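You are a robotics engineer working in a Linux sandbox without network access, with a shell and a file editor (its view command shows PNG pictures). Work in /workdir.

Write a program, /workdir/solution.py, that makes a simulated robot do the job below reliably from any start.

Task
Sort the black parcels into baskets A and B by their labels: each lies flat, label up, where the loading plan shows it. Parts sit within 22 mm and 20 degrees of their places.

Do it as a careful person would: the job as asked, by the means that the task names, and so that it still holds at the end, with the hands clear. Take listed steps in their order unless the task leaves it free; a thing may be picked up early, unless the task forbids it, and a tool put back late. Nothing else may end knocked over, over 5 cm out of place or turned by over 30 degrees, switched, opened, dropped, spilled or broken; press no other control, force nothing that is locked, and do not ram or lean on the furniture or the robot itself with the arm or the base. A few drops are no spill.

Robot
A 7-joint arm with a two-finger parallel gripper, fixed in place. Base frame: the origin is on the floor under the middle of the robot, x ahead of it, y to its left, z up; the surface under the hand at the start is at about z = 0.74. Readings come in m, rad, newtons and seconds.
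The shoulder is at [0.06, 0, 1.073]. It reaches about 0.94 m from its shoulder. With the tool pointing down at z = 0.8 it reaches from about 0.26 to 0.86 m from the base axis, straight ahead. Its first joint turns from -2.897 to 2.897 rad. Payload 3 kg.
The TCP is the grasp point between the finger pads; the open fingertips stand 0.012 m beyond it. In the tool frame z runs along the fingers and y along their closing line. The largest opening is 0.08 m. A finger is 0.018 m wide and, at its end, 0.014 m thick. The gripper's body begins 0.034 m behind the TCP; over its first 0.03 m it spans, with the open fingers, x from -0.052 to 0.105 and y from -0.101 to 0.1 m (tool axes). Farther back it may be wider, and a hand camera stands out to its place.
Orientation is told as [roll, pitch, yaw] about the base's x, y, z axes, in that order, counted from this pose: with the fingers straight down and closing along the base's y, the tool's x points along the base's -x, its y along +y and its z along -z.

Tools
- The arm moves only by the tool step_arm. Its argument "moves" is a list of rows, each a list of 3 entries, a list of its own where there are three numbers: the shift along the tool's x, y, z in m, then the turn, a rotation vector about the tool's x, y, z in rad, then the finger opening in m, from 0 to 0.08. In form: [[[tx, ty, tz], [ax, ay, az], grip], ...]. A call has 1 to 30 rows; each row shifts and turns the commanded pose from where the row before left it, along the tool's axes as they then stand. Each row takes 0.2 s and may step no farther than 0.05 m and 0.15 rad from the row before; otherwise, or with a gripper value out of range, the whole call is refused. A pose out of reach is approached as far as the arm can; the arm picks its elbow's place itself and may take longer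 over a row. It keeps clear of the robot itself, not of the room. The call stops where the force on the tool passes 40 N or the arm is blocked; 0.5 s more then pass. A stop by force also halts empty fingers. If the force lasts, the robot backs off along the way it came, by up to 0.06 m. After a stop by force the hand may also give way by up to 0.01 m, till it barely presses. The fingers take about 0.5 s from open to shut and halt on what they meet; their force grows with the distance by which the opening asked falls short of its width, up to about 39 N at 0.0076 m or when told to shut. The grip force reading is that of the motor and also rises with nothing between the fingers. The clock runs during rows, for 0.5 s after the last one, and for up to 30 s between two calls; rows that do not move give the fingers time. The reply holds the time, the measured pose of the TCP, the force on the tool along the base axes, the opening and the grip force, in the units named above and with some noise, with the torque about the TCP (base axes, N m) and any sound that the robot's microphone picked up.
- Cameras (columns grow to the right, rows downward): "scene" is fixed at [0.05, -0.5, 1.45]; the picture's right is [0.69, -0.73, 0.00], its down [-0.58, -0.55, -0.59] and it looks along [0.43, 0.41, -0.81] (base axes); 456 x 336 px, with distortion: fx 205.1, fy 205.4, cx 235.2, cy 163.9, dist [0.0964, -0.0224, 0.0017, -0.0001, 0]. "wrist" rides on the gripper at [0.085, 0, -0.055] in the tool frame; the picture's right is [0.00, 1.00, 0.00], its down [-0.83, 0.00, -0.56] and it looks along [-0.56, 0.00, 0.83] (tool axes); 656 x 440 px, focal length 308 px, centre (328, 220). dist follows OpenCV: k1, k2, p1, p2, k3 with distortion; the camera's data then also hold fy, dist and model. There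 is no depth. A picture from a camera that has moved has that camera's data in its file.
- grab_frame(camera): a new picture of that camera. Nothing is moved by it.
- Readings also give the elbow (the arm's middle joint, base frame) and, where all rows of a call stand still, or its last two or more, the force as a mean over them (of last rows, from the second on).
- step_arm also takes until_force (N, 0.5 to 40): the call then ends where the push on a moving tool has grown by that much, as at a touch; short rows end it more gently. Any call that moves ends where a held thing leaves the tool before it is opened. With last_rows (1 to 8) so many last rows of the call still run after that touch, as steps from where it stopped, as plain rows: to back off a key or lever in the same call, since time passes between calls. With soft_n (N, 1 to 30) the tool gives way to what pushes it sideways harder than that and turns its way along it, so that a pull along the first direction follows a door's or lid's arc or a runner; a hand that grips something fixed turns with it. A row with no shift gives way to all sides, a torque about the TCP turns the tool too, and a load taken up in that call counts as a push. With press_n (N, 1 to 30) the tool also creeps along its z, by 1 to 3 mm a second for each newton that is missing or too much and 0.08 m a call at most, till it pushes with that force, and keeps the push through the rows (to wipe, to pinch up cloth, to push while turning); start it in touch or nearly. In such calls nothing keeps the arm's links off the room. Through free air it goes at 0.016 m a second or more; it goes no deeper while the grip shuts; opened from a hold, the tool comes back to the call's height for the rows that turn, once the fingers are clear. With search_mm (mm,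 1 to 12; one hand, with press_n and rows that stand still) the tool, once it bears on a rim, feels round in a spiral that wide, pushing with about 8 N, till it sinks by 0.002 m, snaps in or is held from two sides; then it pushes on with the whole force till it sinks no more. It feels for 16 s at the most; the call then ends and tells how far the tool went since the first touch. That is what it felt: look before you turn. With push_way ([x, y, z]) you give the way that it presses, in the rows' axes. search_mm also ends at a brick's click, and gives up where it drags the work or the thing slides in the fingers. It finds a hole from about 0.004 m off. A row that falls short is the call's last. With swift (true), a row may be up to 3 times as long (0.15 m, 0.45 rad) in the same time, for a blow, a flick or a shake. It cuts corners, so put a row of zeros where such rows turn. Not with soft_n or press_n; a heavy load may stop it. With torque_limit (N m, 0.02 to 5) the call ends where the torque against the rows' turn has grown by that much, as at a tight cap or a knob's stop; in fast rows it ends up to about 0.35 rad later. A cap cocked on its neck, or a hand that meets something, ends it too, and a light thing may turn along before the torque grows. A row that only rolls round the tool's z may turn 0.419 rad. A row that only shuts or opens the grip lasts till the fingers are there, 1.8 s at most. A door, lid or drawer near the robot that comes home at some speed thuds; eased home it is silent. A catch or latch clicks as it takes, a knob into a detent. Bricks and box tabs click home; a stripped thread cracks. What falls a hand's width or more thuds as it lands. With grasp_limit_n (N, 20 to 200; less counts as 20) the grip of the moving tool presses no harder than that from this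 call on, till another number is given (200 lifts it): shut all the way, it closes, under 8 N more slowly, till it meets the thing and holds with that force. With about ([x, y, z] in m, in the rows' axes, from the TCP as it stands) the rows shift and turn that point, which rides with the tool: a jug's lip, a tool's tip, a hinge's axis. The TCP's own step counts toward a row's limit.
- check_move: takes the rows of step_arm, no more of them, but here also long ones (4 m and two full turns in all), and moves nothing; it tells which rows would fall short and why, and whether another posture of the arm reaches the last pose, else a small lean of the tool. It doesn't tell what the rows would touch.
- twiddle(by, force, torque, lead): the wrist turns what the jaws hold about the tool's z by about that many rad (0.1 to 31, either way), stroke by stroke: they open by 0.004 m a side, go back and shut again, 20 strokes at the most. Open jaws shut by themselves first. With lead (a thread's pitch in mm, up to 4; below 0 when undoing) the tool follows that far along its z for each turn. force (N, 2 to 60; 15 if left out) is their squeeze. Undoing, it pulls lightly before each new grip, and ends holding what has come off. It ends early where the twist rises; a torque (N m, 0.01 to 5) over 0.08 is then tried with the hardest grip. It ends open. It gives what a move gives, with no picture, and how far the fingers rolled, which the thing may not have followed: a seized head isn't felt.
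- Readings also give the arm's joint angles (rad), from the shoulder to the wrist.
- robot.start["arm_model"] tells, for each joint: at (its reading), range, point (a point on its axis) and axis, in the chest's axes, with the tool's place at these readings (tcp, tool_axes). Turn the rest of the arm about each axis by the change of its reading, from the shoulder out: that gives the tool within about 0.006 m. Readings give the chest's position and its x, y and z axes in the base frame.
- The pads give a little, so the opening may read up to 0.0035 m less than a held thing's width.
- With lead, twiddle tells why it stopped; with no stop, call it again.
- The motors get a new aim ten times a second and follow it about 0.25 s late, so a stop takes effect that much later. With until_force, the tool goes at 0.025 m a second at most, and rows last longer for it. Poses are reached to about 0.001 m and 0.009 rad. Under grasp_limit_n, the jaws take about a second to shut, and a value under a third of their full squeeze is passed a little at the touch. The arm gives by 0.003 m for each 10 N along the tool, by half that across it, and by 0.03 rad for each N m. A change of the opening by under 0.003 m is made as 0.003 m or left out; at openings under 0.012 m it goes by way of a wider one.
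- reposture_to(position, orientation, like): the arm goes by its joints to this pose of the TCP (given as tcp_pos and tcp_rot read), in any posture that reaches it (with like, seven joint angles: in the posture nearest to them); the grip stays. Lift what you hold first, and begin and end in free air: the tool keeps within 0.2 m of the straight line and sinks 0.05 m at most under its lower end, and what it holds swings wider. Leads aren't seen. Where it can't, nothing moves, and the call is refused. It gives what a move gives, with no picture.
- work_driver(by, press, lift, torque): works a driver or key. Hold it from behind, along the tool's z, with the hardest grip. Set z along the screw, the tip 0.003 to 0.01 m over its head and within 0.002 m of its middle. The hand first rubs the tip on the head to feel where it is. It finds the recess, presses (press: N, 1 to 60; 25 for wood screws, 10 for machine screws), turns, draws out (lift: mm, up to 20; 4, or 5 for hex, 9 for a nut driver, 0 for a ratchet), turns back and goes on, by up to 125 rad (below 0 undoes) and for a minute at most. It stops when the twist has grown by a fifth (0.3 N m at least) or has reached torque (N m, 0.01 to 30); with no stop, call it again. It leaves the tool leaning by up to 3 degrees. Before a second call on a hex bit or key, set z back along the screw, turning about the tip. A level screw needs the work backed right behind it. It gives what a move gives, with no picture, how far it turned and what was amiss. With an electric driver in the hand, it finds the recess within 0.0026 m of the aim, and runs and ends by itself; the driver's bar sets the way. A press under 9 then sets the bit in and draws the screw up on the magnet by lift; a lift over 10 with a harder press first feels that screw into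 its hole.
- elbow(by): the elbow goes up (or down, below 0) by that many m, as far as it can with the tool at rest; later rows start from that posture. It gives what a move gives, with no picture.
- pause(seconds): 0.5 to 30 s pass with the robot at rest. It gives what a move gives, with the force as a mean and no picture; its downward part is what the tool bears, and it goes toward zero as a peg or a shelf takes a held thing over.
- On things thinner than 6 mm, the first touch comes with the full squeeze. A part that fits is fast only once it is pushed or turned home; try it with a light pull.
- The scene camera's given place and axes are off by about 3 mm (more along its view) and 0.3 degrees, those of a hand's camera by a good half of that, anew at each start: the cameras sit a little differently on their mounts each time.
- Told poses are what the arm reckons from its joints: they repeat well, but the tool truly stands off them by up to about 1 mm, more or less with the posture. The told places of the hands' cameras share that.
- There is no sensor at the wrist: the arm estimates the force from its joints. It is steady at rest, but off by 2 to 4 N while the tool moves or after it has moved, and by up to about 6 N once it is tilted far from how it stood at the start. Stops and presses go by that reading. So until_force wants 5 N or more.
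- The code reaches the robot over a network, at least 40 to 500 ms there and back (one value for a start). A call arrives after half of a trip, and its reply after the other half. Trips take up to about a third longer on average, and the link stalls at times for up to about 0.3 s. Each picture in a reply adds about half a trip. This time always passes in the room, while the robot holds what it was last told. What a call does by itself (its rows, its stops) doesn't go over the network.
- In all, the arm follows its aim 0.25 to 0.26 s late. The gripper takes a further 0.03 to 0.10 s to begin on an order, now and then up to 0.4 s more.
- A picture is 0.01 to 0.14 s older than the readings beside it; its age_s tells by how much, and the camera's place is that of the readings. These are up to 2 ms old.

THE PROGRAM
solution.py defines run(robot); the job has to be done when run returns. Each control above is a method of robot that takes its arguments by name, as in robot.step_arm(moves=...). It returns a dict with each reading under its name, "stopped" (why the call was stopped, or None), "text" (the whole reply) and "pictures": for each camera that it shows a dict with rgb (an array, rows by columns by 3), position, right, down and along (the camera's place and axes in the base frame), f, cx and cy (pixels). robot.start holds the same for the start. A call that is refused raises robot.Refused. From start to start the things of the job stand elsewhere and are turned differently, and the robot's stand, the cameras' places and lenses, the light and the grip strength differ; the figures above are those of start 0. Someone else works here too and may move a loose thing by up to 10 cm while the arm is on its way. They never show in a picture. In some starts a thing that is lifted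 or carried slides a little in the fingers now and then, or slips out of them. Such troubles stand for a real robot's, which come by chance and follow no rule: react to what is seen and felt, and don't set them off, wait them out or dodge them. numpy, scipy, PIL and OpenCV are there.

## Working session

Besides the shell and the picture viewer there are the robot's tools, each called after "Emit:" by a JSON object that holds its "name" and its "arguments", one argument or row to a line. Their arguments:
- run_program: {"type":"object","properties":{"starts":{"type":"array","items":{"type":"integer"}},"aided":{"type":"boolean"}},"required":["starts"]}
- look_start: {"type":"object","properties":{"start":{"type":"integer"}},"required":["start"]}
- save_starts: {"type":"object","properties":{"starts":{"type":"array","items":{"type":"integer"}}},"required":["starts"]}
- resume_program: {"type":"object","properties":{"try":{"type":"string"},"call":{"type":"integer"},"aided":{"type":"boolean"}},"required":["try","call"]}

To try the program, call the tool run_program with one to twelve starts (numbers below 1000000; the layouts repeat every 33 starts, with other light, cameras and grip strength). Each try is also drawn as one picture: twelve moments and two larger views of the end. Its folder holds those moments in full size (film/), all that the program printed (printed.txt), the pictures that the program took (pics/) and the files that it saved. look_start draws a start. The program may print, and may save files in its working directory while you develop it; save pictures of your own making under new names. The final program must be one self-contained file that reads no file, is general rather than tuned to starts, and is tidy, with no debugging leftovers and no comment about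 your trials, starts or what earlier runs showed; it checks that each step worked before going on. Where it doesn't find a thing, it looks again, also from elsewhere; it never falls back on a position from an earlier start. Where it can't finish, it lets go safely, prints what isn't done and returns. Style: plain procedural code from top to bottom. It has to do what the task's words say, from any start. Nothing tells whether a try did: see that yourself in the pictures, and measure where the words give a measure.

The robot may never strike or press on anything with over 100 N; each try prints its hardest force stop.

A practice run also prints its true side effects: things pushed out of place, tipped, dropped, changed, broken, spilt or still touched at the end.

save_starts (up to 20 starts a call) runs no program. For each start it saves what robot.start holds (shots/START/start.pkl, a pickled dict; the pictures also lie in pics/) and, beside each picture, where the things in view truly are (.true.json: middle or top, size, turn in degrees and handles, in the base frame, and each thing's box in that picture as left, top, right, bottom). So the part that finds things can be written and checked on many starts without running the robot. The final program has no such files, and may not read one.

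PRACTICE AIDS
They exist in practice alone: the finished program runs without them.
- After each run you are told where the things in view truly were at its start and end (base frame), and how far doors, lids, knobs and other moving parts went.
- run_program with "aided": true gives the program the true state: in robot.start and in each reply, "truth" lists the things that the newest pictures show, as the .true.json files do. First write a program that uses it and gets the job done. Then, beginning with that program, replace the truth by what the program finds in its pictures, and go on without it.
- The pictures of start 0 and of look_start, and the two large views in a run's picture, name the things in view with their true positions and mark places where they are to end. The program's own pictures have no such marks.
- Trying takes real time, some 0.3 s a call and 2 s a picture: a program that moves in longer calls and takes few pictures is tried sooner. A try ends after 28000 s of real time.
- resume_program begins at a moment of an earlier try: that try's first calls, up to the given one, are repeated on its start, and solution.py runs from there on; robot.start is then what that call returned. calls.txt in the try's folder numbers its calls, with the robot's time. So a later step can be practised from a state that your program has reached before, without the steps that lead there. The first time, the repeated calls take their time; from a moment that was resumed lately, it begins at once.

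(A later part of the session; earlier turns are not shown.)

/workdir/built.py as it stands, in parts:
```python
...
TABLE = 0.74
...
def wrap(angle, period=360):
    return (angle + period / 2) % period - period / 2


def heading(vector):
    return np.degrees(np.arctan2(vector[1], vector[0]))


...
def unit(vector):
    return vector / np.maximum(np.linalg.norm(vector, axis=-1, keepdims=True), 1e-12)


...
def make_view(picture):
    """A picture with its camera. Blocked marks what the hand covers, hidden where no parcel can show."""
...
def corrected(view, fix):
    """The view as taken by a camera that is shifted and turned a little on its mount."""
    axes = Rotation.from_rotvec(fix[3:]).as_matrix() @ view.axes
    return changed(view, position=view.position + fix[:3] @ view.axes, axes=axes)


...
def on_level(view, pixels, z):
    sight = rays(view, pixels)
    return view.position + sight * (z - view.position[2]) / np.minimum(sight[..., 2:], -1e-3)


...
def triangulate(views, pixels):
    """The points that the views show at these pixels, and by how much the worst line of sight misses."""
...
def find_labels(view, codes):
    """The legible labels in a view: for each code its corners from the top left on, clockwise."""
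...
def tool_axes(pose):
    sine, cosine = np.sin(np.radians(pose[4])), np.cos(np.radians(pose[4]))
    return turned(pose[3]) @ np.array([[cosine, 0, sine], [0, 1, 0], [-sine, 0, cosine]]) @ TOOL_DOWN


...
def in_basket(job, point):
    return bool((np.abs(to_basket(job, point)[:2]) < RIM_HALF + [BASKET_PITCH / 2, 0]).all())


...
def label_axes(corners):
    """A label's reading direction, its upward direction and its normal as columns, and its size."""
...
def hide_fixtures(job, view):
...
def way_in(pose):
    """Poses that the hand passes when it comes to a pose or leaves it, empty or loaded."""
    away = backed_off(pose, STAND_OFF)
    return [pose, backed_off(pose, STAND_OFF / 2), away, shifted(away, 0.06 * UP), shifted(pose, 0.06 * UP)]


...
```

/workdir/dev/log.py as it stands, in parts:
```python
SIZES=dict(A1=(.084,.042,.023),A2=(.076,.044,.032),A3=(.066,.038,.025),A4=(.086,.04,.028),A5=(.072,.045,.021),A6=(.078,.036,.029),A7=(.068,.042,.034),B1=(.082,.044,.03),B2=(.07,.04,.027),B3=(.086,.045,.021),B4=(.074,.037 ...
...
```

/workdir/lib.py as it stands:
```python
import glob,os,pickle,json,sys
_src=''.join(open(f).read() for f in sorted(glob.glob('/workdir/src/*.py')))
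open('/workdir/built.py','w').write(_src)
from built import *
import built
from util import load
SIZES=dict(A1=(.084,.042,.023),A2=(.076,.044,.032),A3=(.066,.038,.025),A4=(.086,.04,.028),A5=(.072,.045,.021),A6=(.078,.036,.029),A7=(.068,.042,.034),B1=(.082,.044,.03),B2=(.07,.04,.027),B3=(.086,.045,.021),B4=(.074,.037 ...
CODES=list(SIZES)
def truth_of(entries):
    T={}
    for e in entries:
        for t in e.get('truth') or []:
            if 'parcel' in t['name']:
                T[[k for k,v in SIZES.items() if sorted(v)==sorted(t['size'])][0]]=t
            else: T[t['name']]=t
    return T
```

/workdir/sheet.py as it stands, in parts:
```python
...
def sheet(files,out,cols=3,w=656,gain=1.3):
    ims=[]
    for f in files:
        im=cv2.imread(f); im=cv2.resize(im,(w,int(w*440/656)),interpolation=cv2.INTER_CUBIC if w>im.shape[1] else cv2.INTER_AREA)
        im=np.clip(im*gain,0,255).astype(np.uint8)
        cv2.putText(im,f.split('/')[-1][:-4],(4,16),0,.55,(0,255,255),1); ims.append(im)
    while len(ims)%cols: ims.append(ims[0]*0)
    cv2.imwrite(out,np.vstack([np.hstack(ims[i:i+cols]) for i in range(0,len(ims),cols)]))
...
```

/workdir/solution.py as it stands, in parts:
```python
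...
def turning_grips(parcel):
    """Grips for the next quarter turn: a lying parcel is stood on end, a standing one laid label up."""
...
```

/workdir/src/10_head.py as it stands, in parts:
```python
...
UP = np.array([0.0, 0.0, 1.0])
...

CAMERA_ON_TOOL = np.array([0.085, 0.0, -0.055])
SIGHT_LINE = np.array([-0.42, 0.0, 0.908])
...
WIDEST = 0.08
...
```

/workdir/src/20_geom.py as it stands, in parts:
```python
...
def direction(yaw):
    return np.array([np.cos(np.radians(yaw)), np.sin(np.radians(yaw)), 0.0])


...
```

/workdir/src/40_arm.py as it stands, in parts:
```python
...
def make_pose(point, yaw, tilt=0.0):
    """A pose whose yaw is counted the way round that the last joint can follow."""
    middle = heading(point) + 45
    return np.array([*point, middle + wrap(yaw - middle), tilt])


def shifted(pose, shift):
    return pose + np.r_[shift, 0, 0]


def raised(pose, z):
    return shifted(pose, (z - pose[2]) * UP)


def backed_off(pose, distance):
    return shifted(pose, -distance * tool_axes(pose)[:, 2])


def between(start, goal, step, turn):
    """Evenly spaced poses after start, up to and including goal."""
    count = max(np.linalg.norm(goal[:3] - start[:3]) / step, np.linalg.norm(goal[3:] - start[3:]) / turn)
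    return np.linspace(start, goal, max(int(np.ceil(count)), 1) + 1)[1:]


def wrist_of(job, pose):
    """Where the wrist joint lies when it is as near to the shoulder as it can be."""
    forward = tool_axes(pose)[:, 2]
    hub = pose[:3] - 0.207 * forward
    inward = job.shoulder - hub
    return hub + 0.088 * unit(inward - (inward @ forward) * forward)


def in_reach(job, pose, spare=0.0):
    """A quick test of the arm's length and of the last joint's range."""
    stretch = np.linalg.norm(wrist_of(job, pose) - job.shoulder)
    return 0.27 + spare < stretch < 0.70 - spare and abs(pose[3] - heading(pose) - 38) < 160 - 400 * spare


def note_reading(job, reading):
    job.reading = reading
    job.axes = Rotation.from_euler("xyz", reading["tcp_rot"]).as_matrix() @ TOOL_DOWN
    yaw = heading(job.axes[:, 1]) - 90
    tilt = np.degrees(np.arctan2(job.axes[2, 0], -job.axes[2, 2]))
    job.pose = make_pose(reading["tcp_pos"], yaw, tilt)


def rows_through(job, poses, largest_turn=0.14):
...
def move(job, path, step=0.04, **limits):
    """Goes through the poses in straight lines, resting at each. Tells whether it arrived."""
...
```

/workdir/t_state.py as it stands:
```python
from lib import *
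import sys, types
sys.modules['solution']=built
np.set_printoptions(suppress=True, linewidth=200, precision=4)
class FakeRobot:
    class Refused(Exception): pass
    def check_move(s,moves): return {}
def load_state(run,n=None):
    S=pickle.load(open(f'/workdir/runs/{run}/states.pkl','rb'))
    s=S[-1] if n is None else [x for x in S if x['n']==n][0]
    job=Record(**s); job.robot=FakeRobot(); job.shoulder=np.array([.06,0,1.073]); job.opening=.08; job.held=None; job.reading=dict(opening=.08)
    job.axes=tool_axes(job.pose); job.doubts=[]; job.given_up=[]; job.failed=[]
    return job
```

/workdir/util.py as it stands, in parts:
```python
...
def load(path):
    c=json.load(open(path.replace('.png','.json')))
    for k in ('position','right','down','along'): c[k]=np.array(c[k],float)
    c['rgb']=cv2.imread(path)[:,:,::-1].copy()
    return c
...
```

View /workdir/runs/012_start7/film.png

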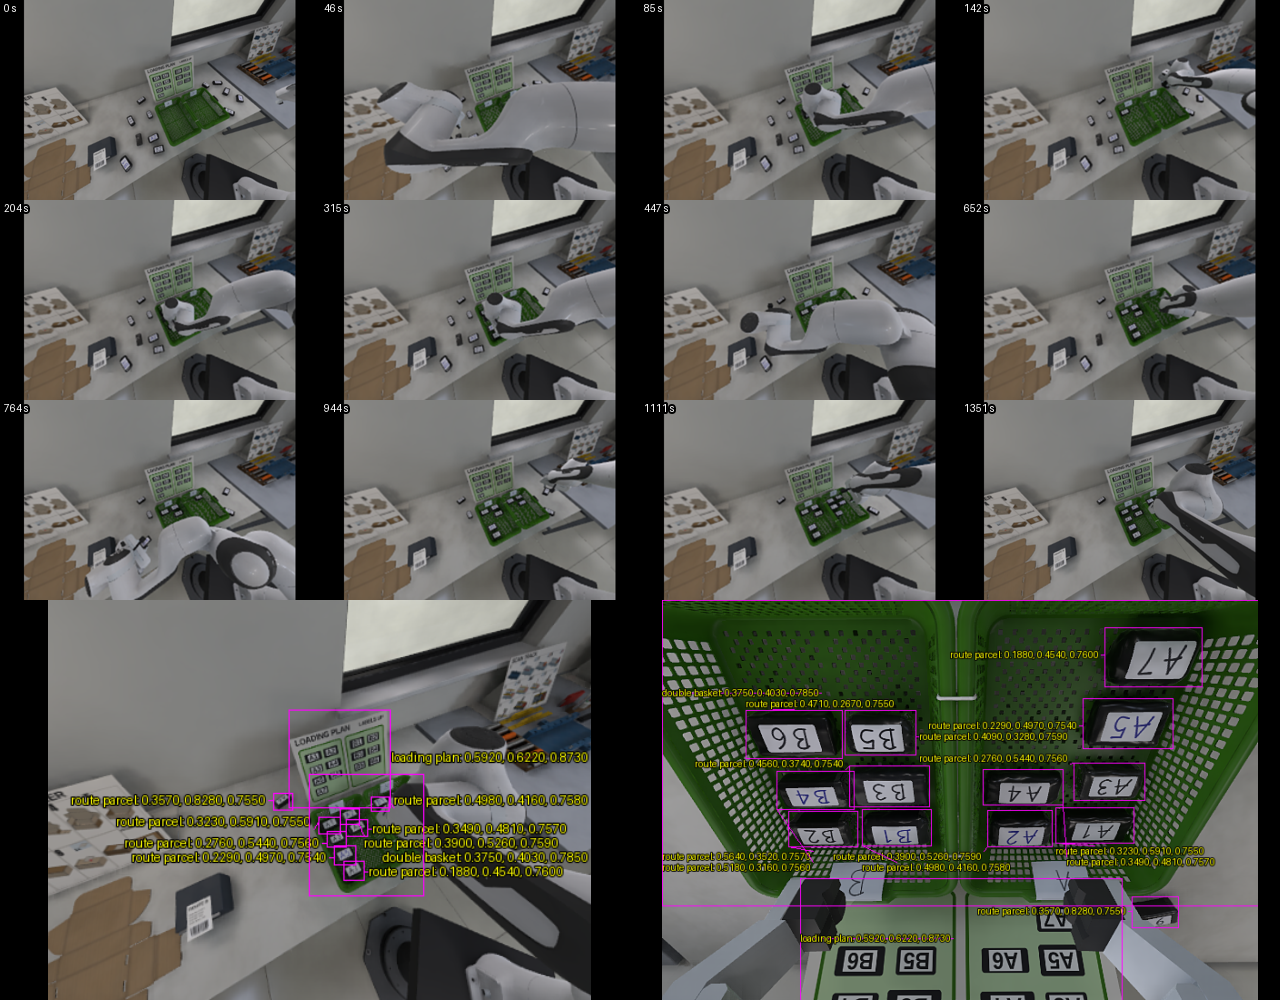

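```bash
cd /workdir && python3 - <<'EOF'
import pickle,numpy as np
np.set_printoptions(suppress=True,precision=4,linewidth=200)
s=pickle.load(open('shots/2/start.pkl','rb'))
print(s.keys()); m=s['arm_model']
for k,v in (m.items() if isinstance(m,dict) else enumerate(m)):
    print(k,v)
print(s['joint angles'],s['elbow'],s['tcp_pos'])
for n in (0,3,6,10,15):
    s=pickle.load(open(f'shots/{n}/start.pkl','rb')); print(n,s['chest position'],s['joint angles'],s['tcp_pos'])
EOF
```

```text
dict_keys(['stopped', 'text', 't', 'tcp_pos', 'tcp_rot', 'contact_force', 'wrist_torque', 'opening', 'grasp_force', 'joint angles', 'elbow', 'chest position', 'chest axes', 'pictures', 'arm_model'])
at [-0.17209, -0.34994, -0.01955, 2.50961, -0.00785, 0.98384, -0.18605]
range [[-2.86234, 2.86234], [-1.72788, 1.72788], [-2.86234, 2.86234], [0.10472, 3.03687], [-2.86234, 2.86234], [-0.57596, 3.12414], [-3.64774, 2.07694]]
point [[0.06, 0.0, 0.0], [0.06, 0.0, 0.0], [-0.0467, 0.0186, 0.2969], [0.0293, 0.0037, 0.3251], [0.3881, -0.0645, 0.1804], [0.3881, -0.0645, 0.1804], [0.4743, -0.0807, 0.0733]]
axis [[0.0, 0.0, 1.0], [0.1713, 0.9852, 0.0], [-0.3377, 0.0587, 0.9394], [0.1893, 0.9819, 0.0067], [0.8172, -0.1538, -0.5555], [0.1851, 0.9827, 0.0002], [-0.0019, 0.0006, -1.0]]
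slides [False, False, False, False, False, False, False]
tcp [0.4742, -0.0807, -0.0267]
tool_axes [[-1.0, 0.0001, 0.0019], [0.0001, 1.0, 0.0006], [-0.0019, 0.0006, -1.0]]
[-0.173, -0.349, -0.019, 2.51, -0.007, 0.984, -0.187] [0.029, 0.004, 1.398] [0.4741, -0.0807, 1.0464]
0 [0.0, -0.0, 1.0731] [0.04, -0.421, -0.564, 2.585, -0.274, 0.937, -0.319] [0.4113, -0.2071, 1.0192]
3 [0.0002, -0.0001, 1.073] [0.672, -0.325, 0.033, 2.428, 0.012, 1.04, 0.698] [0.393, 0.2847, 1.0682]
6 [-0.0, -0.0001, 1.0731] [0.051, -0.382, 0.009, 2.382, 0.003, 1.141, 0.058] [0.4891, 0.0261, 1.1048]
10 [-0.0, 0.0002, 1.073] [0.869, -0.407, -0.003, 2.398, -0.002, 1.15, 0.864] [0.3344, 0.322, 1.1072]
15 [-0.0, -0.0001, 1.073] [0.304, -0.372, -0.74, 2.337, -0.278, 1.101, -0.272] [0.4643, -0.2178, 1.0796]
```

```bash
cd /workdir && cat > dev/exp_reach.py <<'EOF'

import pickle
def run(robot):
    job = Record(robot=robot, shoulder=np.array([0.06, 0.0, robot.start["chest position"][2]]), opening=WIDEST)
    note_reading(job, robot.start)
    rng=np.random.default_rng(1); out=[]
    while len(out)<1100:
        r=rng.uniform(.42,.95); h=rng.uniform(-40,110); yaw=rng.uniform(-180,180); tilt=rng.choice([-55,-45,-45,-30,-18,0,18,35,45,45])
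        pose=make_pose(r*direction(h)+rng.uniform(.756,.80)*UP,yaw,tilt)
        st=np.linalg.norm(wrist_of(job,pose)-job.shoulder)
        edge=abs(pose[3]-h-45)>115
        if st>.73 or (st<.66 and not edge and rng.random()<.85): continue
        mid=make_pose(.5*direction(h)+.95*UP,h); 
        path=[mid,shifted(backed_off(pose,.045),.06*UP),backed_off(pose,.045),pose]
        poses = [p for a, b in zip([job.pose, *path], path) for p in between(a, b, 1.0, 50)]
        try: rep=robot.check_move(moves=rows_through(job,poses,1.0))
        except robot.Refused as e: print(e); continue
        out.append((pose,str(rep.get('would fall short','')),len(poses)))
    print(rep)
    pickle.dump(out,open('reach.pkl','wb'))
EOF
cat src/10_head.py src/20_geom.py src/40_arm.py dev/exp_reach.py > solution.py
```

```text
(no output)
```

Emit:
{"name": "run_program", "arguments": {
  "starts": [2]
}}

```text
start 2: the program ran to its end; ended at 94 s after 1100 calls; force stops 0; side effects: none; picture: runs/013_start2/film.png
truly, at the start (base frame, m): route parcel middle [0.524, -0.506, 0.752], turned 45.0 degrees; route parcel middle [0.478, 0.254, 0.756], turned -93.0 degrees; route parcel middle [0.481, -0.376, 0.753], turned 8.0 degrees; route parcel middle [0.687, 0.415, 0.754], turned -33.0 degrees; route parcel middle [0.421, -0.525, 0.751], turned -151.0 degrees; route parcel middle [0.731, 0.234, 0.755], turned 27.0 degrees; route parcel middle [0.811, -0.451, 0.757], turned 140.0 degrees; route parcel middle [0.413, 0.388, 0.755], turned 172.0 degrees; route parcel middle [0.364, 0.29, 0.754], turned -26.0 degrees; route parcel middle [0.638, -0.389, 0.75], turned -125.0 degrees; route parcel middle [0.52, 0.381, 0.753], turned 24.0 degrees; route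 parcel middle [0.575, 0.292, 0.755], turned 86.0 degrees; route parcel middle [0.378, -0.446, 0.752], turned 7.0 degrees; double basket middle [0.5, -0.08, 0.785], turned -90.0 degrees; loading plan middle [0.799, -0.09, 0.873], turned -95.0 degrees
truly, at the end (base frame, m): route parcel middle [0.524, -0.506, 0.752], turned 45.0 degrees; route parcel middle [0.478, 0.254, 0.756], turned -93.0 degrees; route parcel middle [0.481, -0.376, 0.753], turned 8.0 degrees; route parcel middle [0.687, 0.415, 0.754], turned -33.0 degrees; route parcel middle [0.421, -0.525, 0.751], turned -151.0 degrees; route parcel middle [0.731, 0.234, 0.755], turned 27.0 degrees; route parcel middle [0.811, -0.451, 0.757], turned 140.0 degrees; route parcel middle [0.413, 0.388, 0.755], turned 172.0 degrees; route parcel middle [0.364, 0.29, 0.754], turned -26.0 degrees; route parcel middle [0.638, -0.389, 0.75], turned -125.0 degrees; route parcel middle [0.52, 0.381, 0.753], turned 24.0 degrees; route parcel middle [0.575, 0.292, 0.755], turned 86.0 degrees; route parcel middle [0.378, -0.446, 0.752], turned 7.0 degrees; double basket middle [0.5, -0.08, 0.785], turned -90.0 degrees; loading plan middle [0.799, -0.09, 0.873], turned -95.0 degrees
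{'stopped': None, 'text': 'every row is in reach', 'every row is in reach': '', 'pictures': {}}
```

```bash
cd /workdir && cat > t_reach.py <<'EOF'
from t_state import *
import re
D=pickle.load(open('runs/013_start2/reach.pkl','rb'))
job=Record(shoulder=np.array([.06,0,1.073]))
def posture(pose,k):
    axes=tool_axes(pose); hub=pose[:3]-.207*axes[:,2]
    inward=job.shoulder-hub
    st=np.linalg.norm(wrist_of(job,pose)-job.shoulder)
    # elbow raised by share k of its natural height
    h=np.sqrt(max(.72**2-st**2,0))/2*k
    n=unit(UP-(UP@unit(inward))*unit(inward))
    f=inward*.55+h*n
    loc=f@axes
    a=-np.degrees(np.arctan2(-loc[1],loc[0]))
    mid=pose[3]-heading(pose)
    a=mid+wrap(-a-mid) if abs(wrap(-a-mid))<abs(wrap(a-mid)) and False else a
    return st,mid+wrap(heading([loc[0],loc[1]])*SG-mid),np.degrees(np.arccos(-unit(f)@axes[:,2]))
SG=1
print(posture(make_pose([.56,0,.8],30),1))
from collections import Counter
print(Counter(re.sub(r'[\d.]+ (m|rad)','',s.split(': ',1)[1].split(';')[0]) if s else 'ok' for p,s,n in D))
rows=np.array([[*posture(p,0),*posture(p,1)[1:],p[3]-heading(p),p[4],s==''] for p,s,n in D])
W,H=1300,900
im=np.full((H,W,3),255,np.uint8)
for j,col in enumerate((1,3,5)):
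    for r,(p,s,n) in zip(rows,D):
        c=(0,160,0) if r[-1] else ((0,0,255) if 'stretched' in s else (255,0,0))
        cv2.circle(im,(int((r[col]+180)*2.9),int(j*300+290-(r[0]-.3)*640)),3,c,-1)
    for a in (-119,209): cv2.line(im,(int((a+180)*2.9),j*300),(int((a+180)*2.9),j*300+300),(0,0,0),1)
    for st in (.70,.7194): cv2.line(im,(0,int(j*300+290-(st-.3)*640)),(W,int(j*300+290-(st-.3)*640)),(0,0,0),1)
cv2.imwrite('v/a.png',im)
EOF
python3 t_reach.py
```

```text
(np.float64(0.41725292090050137), np.float64(30.0), np.float64(35.87472391390917))
Counter({'ok': 991, "the arm would meet the robot's body": 58, 'the arm is stretched': 40, 'joint 7 at its end (1 is at the shoulder)': 7, 'joint 2, 7 at its end (1 is at the shoulder)': 2, 'joint 1, 7 at its end (1 is at the shoulder)': 1, 'joint 5 at its end (1 is at the shoulder)': 1})
```

View /workdir/v/a.png

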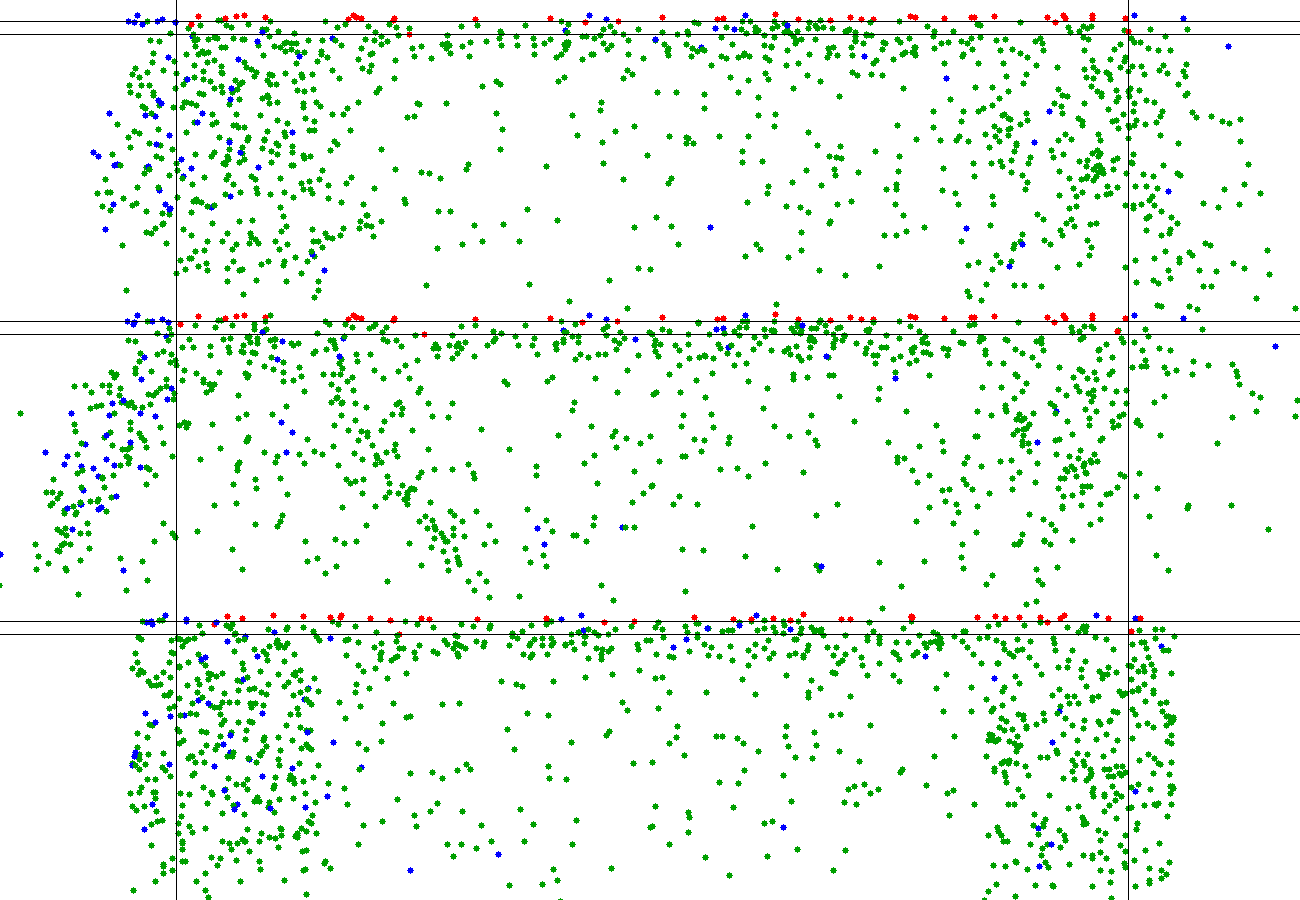

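```bash
cd /workdir && python3 - <<'EOF'
from t_state import *
job=load_state('012_start4',789)
p=[p for p in job.parcels if p.code is None and p.centre[2]>.77][0]
g=list(turning_grips(p))[0].pose
print(g, g[3]-heading(g), job.pose)
open('dev/exp_el.py','w').write(f'''
def run(robot):
    job = Record(robot=robot, shoulder=np.array([0.06, 0.0, 1.073]), opening=WIDEST)
    note_reading(job, robot.pause(seconds=.5))
    pose=np.array({g.tolist()})
    def show():
        print(job.reading['joint angles'],job.reading['elbow'],job.pose.round(3))
        path=[shifted(backed_off(pose,.045),.06*UP),backed_off(pose,.045),pose]
        poses = [p for a, b in zip([job.pose, *path], path) for p in between(a, b, 1.0, 50)]
        print(robot.check_move(moves=rows_through(job,poses,1.0))['text'])
    show()
    r=robot.elbow(by=0.3); print(r['text']); note_reading(job,r); show()
    mid=make_pose(.5*direction(heading(pose))+.98*UP,heading(pose)+45)
    move(job,[raised(job.pose,.98),mid]); show()
    r=robot.elbow(by=0.3); note_reading(job,r); show()
    for yaw in (-100,-130,-100,0,200,220,200,100,45):
        move(job,[np.r_[mid[:3],heading(pose)+yaw,0]]); print(yaw,job.reading['joint angles'],job.reading['elbow'],job.reading['stopped'])
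''')
EOF
cat src/10_head.py src/20_geom.py src/40_arm.py dev/exp_el.py > solution.py; sed -n 778,790p runs/012_start4/calls.txt
```

```text
[ -0.1266   0.6439   0.7964  24.7119 -45.    ] -76.40881609266908 [ -0.1719   0.6287   0.9304 201.8578  24.8666]
778 1415.0 s step_arm
779 1416.3 s step_arm
780 1416.8 s check_move
781 1420.9 s step_arm
782 1421.2 s grab_frame
783 1422.1 s check_move
784 1422.5 s check_move
785 1422.9 s check_move
786 1423.4 s check_move
787 1423.9 s check_move
788 1424.4 s check_move
789 1424.9 s check_move
790 1425.4 s check_move
```

Emit:
{"name": "resume_program", "arguments": {
  "try": "012_start4",
  "call": 782
}}

```text
start 4: the program ran to its end; ended at 1461 s after 17 calls; force stops 0; side effects: none; picture: runs/014_start4/film.png
truly, at the start (base frame, m): 
truly, at the end (base frame, m): route parcel middle [0.253, 0.59, 0.755], turned -45.0 degrees; route parcel middle [0.32, 0.524, 0.759], turned -45.0 degrees; route parcel middle [0.205, 0.543, 0.756], turned -45.0 degrees; route parcel middle [0.033, 0.841, 0.754], turned -81.0 degrees; route parcel middle [0.158, 0.496, 0.754], turned -45.0 degrees; route parcel middle [0.225, 0.428, 0.758], turned -44.0 degrees; route parcel middle [0.115, 0.455, 0.76], turned -45.0 degrees; route parcel middle [0.426, 0.418, 0.758], turned -44.0 degrees; route parcel middle [-0.022, 0.54, 0.754], turned 42.0 degrees; route parcel middle [0.378, 0.371, 0.754], turned -45.0 degrees; route parcel middle [-0.122, 0.648, 0.777], turned -157.0 degrees; route parcel middle [0.331, 0.324, 0.759], turned -44.0 degrees; route parcel middle [0.478, 0.112, 0.752], turned -121.0 degrees; route label middle [-0.155, 0.835, 0.815], turned -45.0 degrees; label feeder middle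 [-0.127, 0.863, 0.777], turned -45.0 degrees
truly, parts that move: brown mailer right inner wall turns from 90 (shut) to 0 (open) degrees: 0 at the start, 0 to 0 on the way, 0 at the end
087 rad; no clear posture reaches the last pose from here; it does with the tool turned by [-0.192, 0.105, -0.122] rad about the base axes)
t: 1424.9
tcp_pos: [-0.1722, 0.6286, 0.9301]
tcp_rot: [0.005, 0.435, -2.758]
contact_force: [-1.2, 1.0, -1.3]
wrist_torque: [-0.04, -0.25, -0.29]
opening: 0.08
grasp_force: 0.1
joint angles: [1.658, 0.597, 0.44, 1.655, -0.764, 1.122, -1.079]
elbow: [0.0041, 0.2351, 1.292]
out of reach, approached as far as the arm can: row 1
chest position: [-0.0002, -0.0001, 1.0732]
chest axes: [[1.0, 0.0, 0.0002], [0.0, 1.0, 0.0001], [-0.0002, -0.0001, 1.0]]
[1.658, 0.597, 0.44, 1.655, -0.764, 1.122, -1.079] [0.0041, 0.2351, 1.292] [-1.72000e-01  6.29000e-01  9.30000e-01  2.01858e+02  2.49240e+01]
would fall short: row 4, 5, 6 (row 4: joint 2, 7 at its end (1 is at the shoulder); short by 0.003 m and 0.07 rad; no clear posture reaches the last pose from here; it does with the tool turned by [0.035, 0.227, 0.14] rad about the base axes)
[1.361, 0.024, 0.517, 2.297, -0.014, 0.822, -0.665] [0.0369, 0.086, 1.3872] [-9.50000e-02  4.91000e-01  9.80000e-01  1.46219e+02 -1.15000e-01]
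would fall short: row 3, 4, 5 (row 3: joint 2, 7 at its end (1 is at the shoulder); short by 0.007 m and 0.105 rad; no clear posture reaches the last pose from here; it does with the tool turned by [0.035, 0.227, 0.14] rad about the base axes)
[1.361, 0.024, 0.517, 2.297, -0.016, 0.824, -0.665] [0.0369, 0.086, 1.3872] [-9.50000e-02  4.91000e-01  9.80000e-01  1.46276e+02 -1.15000e-01]
would fall short: row 3, 4, 5 (row 3: joint 2, 7 at its end (1 is at the shoulder); short by 0.008 m and 0.105 rad; no clear posture reaches the last pose from here; it does with the tool turned by [0.035, 0.227, 0.14] rad about the base axes)
-100 [1.351, 0.024, 0.532, 2.295, -0.023, 0.829, 1.878] [0.0359, 0.0861, 1.387] None
-130 [1.349, 0.021, 0.532, 2.3, -0.017, 0.82, 2.084] [0.0361, 0.0849, 1.3871] None
-100 [1.342, 0.021, 0.539, 2.3, -0.016, 0.819, 1.869] [0.0361, 0.0849, 1.3871] None
0 [1.288, 0.028, 0.593, 2.293, -0.023, 0.826, 0.138] [0.0371, 0.0869, 1.3873] None
200 [1.178, 0.03, 0.703, 2.293, -0.03, 0.827, -3.356] [0.038, 0.0869, 1.387] None
220 [0.562, 0.082, 1.325, 2.295, -0.112, 0.827, -3.641] [0.0569, 0.0921, 1.386] None
200 [0.604, 0.077, 1.281, 2.295, -0.098, 0.829, -3.306] [0.054, 0.092, 1.386] None
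100 [0.74, 0.045, 1.141, 2.299, -0.052, 0.824, -1.593] [0.0449, 0.0879, 1.387] None
45 [0.794, 0.051, 1.087, 2.293, -0.063, 0.827, -0.627] [0.0461, 0.0899, 1.387] None
```

```bash
cd /workdir && python3 - <<'EOF'
def sub(f,a,b,n=1):
    s=open(f).read(); assert s.count(a)>=1,(f,a); open(f,'w').write(s.replace(a,b) if n==0 else s.replace(a,b,n))
sub('src/40_arm.py','''    """A quick test of the arm's length and of the last joint's range."""
    stretch = np.linalg.norm(wrist_of(job, pose) - job.shoulder)
    return 0.27 + spare < stretch < 0.70 - spare and abs(pose[3] - heading(pose) - 38) < 160 - 400 * spare
''','''    """A quick test of the arm's length and of the last joint's range, with the elbow up."""
    inward = job.shoulder - wrist_of(job, pose)
    stretch = np.linalg.norm(inward)
    if not 0.27 + spare < stretch < ARM_LENGTH - 0.007 - spare:
        return False
    forearm = inward + np.sqrt(ARM_LENGTH ** 2 - stretch ** 2) * unit(np.cross(inward, np.cross(UP, inward)))
    rough = pose[3] - heading(pose)
    return abs(rough + wrap(heading(forearm @ tool_axes(pose)) - rough) - 45) < 164 - 400 * spare
''')
sub('src/10_head.py','CAMERA_ON_TOOL =','ARM_LENGTH = 0.72\nCAMERA_ON_TOOL =')
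EOF
cat > t_1.py <<'EOF'
from t_state import *
import re
from collections import Counter
D=pickle.load(open('runs/013_start2/reach.pkl','rb'))
job=Record(shoulder=np.array([.06,0,1.073]))
C=Counter()
for p,s,n in D:
    ok=all(in_reach(job,q) for q in way_in(p)[:4])
    first=int(re.match(r'row (\d+)',s).group(1)) if s else 0
    C[ok, (re.sub(r'[\d.]+ (m|rad)','',s.split(': ',1)[1].split(';')[0])[:30], 'early' if first<=3 else 'late') if s else 'ok']+=1
for k,v in sorted(C.items(),key=str): print(k,v)
print(in_reach(job,np.array([ -0.1266,0.6439,0.7964,24.7119,-45.])))
EOF
python3 t_1.py; grep -n -A12 "#437 " runs/012_start7/printed.txt | cut -c1-200; python3 - <<'EOF'
import sys; sys.path.insert(0,'/workdir')
from t_state import *
S=pickle.load(open('runs/012_start7/states.pkl','rb'))
for s in S:
    p=s['places']['B4']; print(s['n'],p.size[2].round(4),p.label,round(p.precision,2),end=' | ')
EOF
```

```text
(False, 'ok') 329
(False, ("the arm would meet the robot's", 'early')) 11
(False, ("the arm would meet the robot's", 'late')) 28
(False, ('joint 1, 7 at its end (1 is at', 'late')) 1
(False, ('joint 2, 7 at its end (1 is at', 'late')) 2
(False, ('joint 5 at its end (1 is at th', 'early')) 1
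(False, ('joint 7 at its end (1 is at th', 'late')) 7
(False, ('the arm is stretched', 'early')) 5
(False, ('the arm is stretched', 'late')) 35
(True, 'ok') 662
(True, ("the arm would meet the robot's", 'early')) 8
(True, ("the arm would meet the robot's", 'late')) 11
False
58:== #437 t=735 cpu=31 n=13 carry None [-374.  -75.  776.] yaw 40 up [-1.  0.  0.] size [72. 36. 27.] | [(-375, -81, 796, 81, -45), (-394, -57, 759, -159, 45)]
59-refit [3.3 4. ] 1.0 [-7.9  1.5 -0.2] 0.0015
60-== #457 t=775 cpu=32 n=13 stow B4 [-376.  -50.  754.] yaw 22 up [0. 0. 1.] size [74. 36. 27.] | [(-376, -50, 756, 22, 0), (170, 27, 759, 0, 0)]
61-in hand [ 5.8 -0.5  5.9] -0.1
62-hover rim [ 0.8 -0.  -0.1] 0.97
63-   #472 stopped: stopped in row 16: the force on the tool changed by as much as was asked; the commanded pose now lies on the row's line, as far along as the tool got [0.5083, 0.3041, 0.7594] [0.6,
64-== #480 t=815 cpu=33 n=13 push B4 [166.  25. 752.] yaw 0 up [0. 0. 1.] size [74. 36. 18.] | [(166, -15, 759, 0, 0), (166, 6, 759, 0, 0)]
65-== #492 t=836 cpu=34 n=13 carry B1 [-523.  -99.  754.] yaw 111 up [0. 0. 1.] size [82. 44. 28.] | [(-523, -99, 756, 111, 0), (-475, -125, 756, 111, 0)]
66-   #503 stopped: stopped in row 9: the force on the tool changed by as much as was asked; the commanded pose now lies on the row's line, as far along as the tool got [-0.0494, 0.6506, 0.7571] [-0.2
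67-== #511 t=866 cpu=35 n=13 stow B1 [-474. -127.  754.] yaw 111 up [0. 0. 1.] size [82. 44. 28.] | [(-474, -127, 756, -69, 0), (75, 26, 759, -180, 0)]
68-in hand: no label
69-hover rim [-1.3  0.6  0.5] 0.86
70-   #526 stopped: stopped in row 17: the force on the tool changed by as much as was asked; the commanded pose now lies on the row's line, as far along as the tool got [0.4479, 0.3684, 0.7589] [-0.4
44 0.0178 None 0 | 66 0.0178 None 0 | 81 0.0178 None 0 | 100 0.0178 None 0 | 122 0.0178 None 0 | 137 0.0178 None 0 | 159 0.0178 None 0 | 182 0.0178 None 0 | 194 0.0178 None 0 | 213 0.0178 None 0 | 236 0.0178 None 0 | 251 0.0178 None 0 | 271 0.0178 None 0 | 294 0.0178 None 0 | 306 0.0178 None 0 | 329 0.0178 None 0 | 341 0.0178 None 0 | 360 0.0178 None 0 | 383 0.0178 None 0 | 398 0.0178 None 0 | 418 0.0178 None 0 | 437 0.0178 None 0 | 457 0.0178 [0.0533 0.0246] 0 | 480 0.0178 [0.0582 0.0263] 2.26 | 492 0.0178 [0.0582 0.0263] 2.26 | 511 0.0178 [0.0582 0.0263] 2.26 | 534 0.0178 [0.0582 0.0263] 2.26 | 549 0.0178 [0.0582 0.0263] 2.26 | 571 0.0178 [0.0582 0.0263] 2.26 | 583 0.0178 [0.0582 0.0263] 2.26 | 603 0.0178 [0.0582 0.0263] 2.26 | 625 0.0178 [0.0582 0.0263] 2.26 | 648 0.0178 [0.0582 0.0263] 2.26 | 653 0.0178 [0.0582 0.0263] 2.26 | 675 0.0178 [0.0582 0.0263] 2.26 | 695 0.0178 [0.0582 0.0263] 2.26 | 716 0.0178 [0.0582 0.0263] 2.26 | 736 0.0178 [0.0582 0.0263] 2.26 | 757 0.0178 [0.0582 0.0263] 2.26 | 784 0.0178 [0.0582 0.0263] 2.26 | 788 0.0178 [0.0582 0.0263] 2.26 | 
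```

```bash
cd /workdir && cat > pic.py <<'EOF'
import glob,sys,os
def pics_of(run):
    calls=[int(l.split()[0]) for l in open(f'runs/{run}/calls.txt') if 'grab_frame' in l]
    files=sorted((f for f in glob.glob(f'runs/{run}/pics/*.png') if not os.path.basename(f).startswith('000_')),key=lambda f:int(os.path.basename(f).split('_')[0]))
    assert len(calls)==len(files),(len(calls),len(files))
    return dict(zip(calls,files))
if __name__=='__main__':
    from sheet import sheet
    P=pics_of(sys.argv[1]); a,b=int(sys.argv[2]),int(sys.argv[3])
    sel=[(c,f) for c,f in P.items() if a<=c<=b]; print([(c,os.path.basename(f)) for c,f in sel])
    cols=int(sys.argv[4]) if len(sys.argv)>4 else 3
    sheet([f for c,f in sel],'v/a.png',cols,1500//cols if cols>2 else 656)
EOF
python3 pic.py 012_start7 436 464 2
```

```text
[(436, '486_wrist.png'), (441, '491_wrist.png'), (456, '507_wrist.png'), (461, '512_wrist.png')]
```

View /workdir/v/a.png

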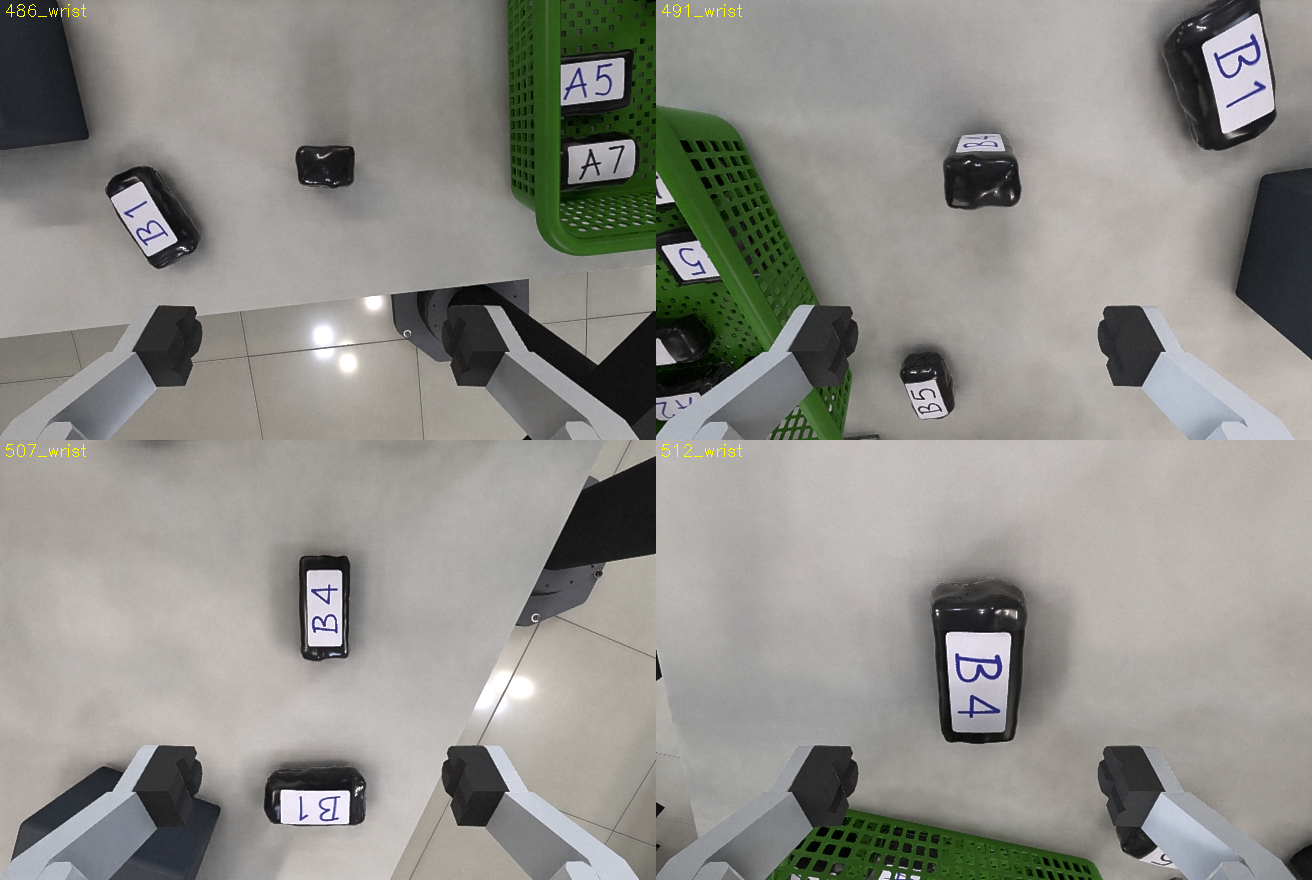

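```bash
cd /workdir && cat > t_1.py <<'EOF'
from t_state import *
job=load_state('012_start7',457)
V=[corrected(make_view(load(f'runs/012_start7/pics/{n}_wrist.png')),job.camera_fix) for n in (507,512)]
Q=[find_labels(v,CODES)['B4'] for v in V]
print(Q)
c,miss=triangulate(V,Q); print(c,miss,label_axes(c))
for v,q in zip(V,Q): print(on_level(v,q,.765).mean(0),label_axes(on_level(v,q,.765))[1],v.position,v.axes[2])
print(open('runs/012_start7/pics/507_wrist.json').read())
print(open('runs/012_start7/pics/512_wrist.json').read())
EOF
python3 t_1.py; sed -n 452,462p runs/012_start7/calls.txt
```

```text
[array([[308.093 , 205.917 ],
       [305.8491, 129.741 ],
       [341.7217, 129.3662],
       [341.6029, 205.9026]]), array([[355.1476, 192.7244],
       [350.092 , 270.0665],
       [294.2588, 270.7651],
       [288.7859, 191.0866]])]
[[0.0545 0.6552 0.7653]
 [0.1065 0.6351 0.748 ]
 [0.0954 0.6094 0.7489]
 [0.0447 0.6326 0.7648]] 0.0008697833350572289 (array([[ 0.8828,  0.3875,  0.2654],
       [-0.3731,  0.9218, -0.105 ],
       [-0.2853, -0.0064,  0.9584]]), array([0.0582, 0.0263]))
[0.0745 0.6336 0.765 ] [0.0538 0.0248] [0.0743 0.6321 0.9884] [-0.1528  0.0623 -0.9862]
[0.068 0.636 0.765] [0.0399 0.0248] [-0.0016  0.6672  0.8659] [ 0.5202 -0.2151 -0.8265]
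{"position": [0.0755, 0.6328, 0.9929], "right": [-0.4003, -0.9163, -0.0019], "down": [-0.9042, 0.3946, 0.1635], "along": [-0.149, 0.0672, -0.9865], "f": 308.4, "cx": 328.0, "cy": 220.0, "age_s": 0.021}
{"position": [-0.0045, 0.6672, 0.8696], "right": [0.3877, 0.9218, -0.0032], "down": [0.7634, -0.319, 0.5616], "along": [0.5167, -0.2202, -0.8273], "f": 308.4, "cx": 328.0, "cy": 220.0, "age_s": 0.054}
452 771.3 s step_arm
453 772.4 s step_arm
454 772.8 s check_move
455 775.1 s step_arm
456 775.3 s grab_frame
457 776.1 s check_move
458 776.4 s check_move
459 783.2 s step_arm
460 784.1 s step_arm
461 784.4 s grab_frame
462 786.6 s step_arm
```

```bash
cd /workdir && cat > t_lab2.py <<'EOF'
from t_state import *
from pic import pics_of
import multiprocessing as mp
LAB=dict(A1=(55,28.3),A2=(55,30),A3=(48,25.7),A4=(55,27),A5=(52.5,30),A6=(55,24),A7=(49.5,28.5),B1=(55,30),B2=(51,27),B3=(55,29.5),B4=(54,25),B5=(48,28),B6=(55,29))
def work(run):
    cv2.setNumThreads(1)
    job=load_state(run); out=[]
    for c,f in pics_of(run).items():
        if c<20 or 'scene' in f or c>900: continue
        v=corrected(make_view(load(f)),job.camera_fix); hide_fixtures(job,v)
        for code,q in find_labels(v,CODES).items():
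            z=TABLE+SIZES[code][2]-.001; C=on_level(v,q,z)
            if in_basket(job,C.mean(0)): C=on_level(v,q,z+.003)
            s=label_axes(C)[1]*1e3/LAB[code]
            out.append((run,c,f,code,s,q))
    return out
if __name__=='__main__':
    with mp.Pool(2) as p: R=sum(p.map(work,sys.argv[1:]),[])
    bad=[r for r in R if abs(r[4][0]/r[4][1]-1)>.1 or r[4].min()<.9]
    print(len(R),len(bad))
    for r in bad: print(r[0],r[1],r[2].split('/')[-1],r[3],r[4].round(2),r[5].mean(0).round())
    pickle.dump(R,open('v/lab.pkl','wb'))
EOF
time python3 t_lab2.py 012_start0 012_start1 012_start4 012_start5 012_start7 012_start10
```

```text
1462 26
012_start0 365 412_wrist.png A1 [0.69 0.92] [531. 286.]
012_start0 507 560_wrist.png A3 [0.2  1.04] [331. 145.]
012_start0 733 793_wrist.png B1 [0.58 0.82] [560. 275.]
012_start0 781 842_wrist.png A4 [0.71 1.01] [584. 120.]
012_start1 447 495_wrist.png B1 [0.76 0.99] [203. 169.]
012_start1 459 508_wrist.png A1 [0.94 1.05] [360. 312.]
012_start4 43 055_wrist.png A1 [0.8  1.01] [424. 336.]
012_start5 473 522_wrist.png A3 [0.2  1.04] [330. 147.]
012_start5 699 756_wrist.png A4 [0.71 1.  ] [581. 107.]
012_start7 417 466_wrist.png B1 [0.85 0.98] [136. 281.]
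012_start7 421 470_wrist.png B1 [0.76 0.99] [109. 299.]
012_start7 461 512_wrist.png B4 [0.74 0.99] [322. 231.]
012_start7 533 587_wrist.png A4 [0.71 1.  ] [287. 375.]
012_start7 548 602_wrist.png A4 [0.7  1.01] [290. 375.]
012_start7 570 625_wrist.png A4 [0.7 1. ] [288. 373.]
012_start7 582 637_wrist.png A4 [0.7 1. ] [288. 373.]
012_start7 720 780_wrist.png A3 [0.19 1.04] [326. 142.]
012_start10 679 734_wrist.png B3 [0.83 1.02] [ 89. 327.]
012_start10 723 780_wrist.png A1 [1.01 0.84] [258. 390.]
012_start10 733 790_wrist.png A4 [0.71 1.01] [303. 375.]
012_start10 748 805_wrist.png A4 [0.71 1.01] [302. 375.]
012_start10 772 830_wrist.png A4 [0.71 1.01] [302. 374.]
012_start10 784 842_wrist.png A4 [0.71 1.01] [305. 375.]
012_start10 820 879_wrist.png A4 [0.71 1.01] [305. 375.]
012_start10 826 885_wrist.png A4 [0.71 1.  ] [570. 176.]
012_start10 826 885_wrist.png A6 [0.82 1.02] [585.  95.]
real	1m57.158s
user	2m43.654s
sys	0m1.685s
```

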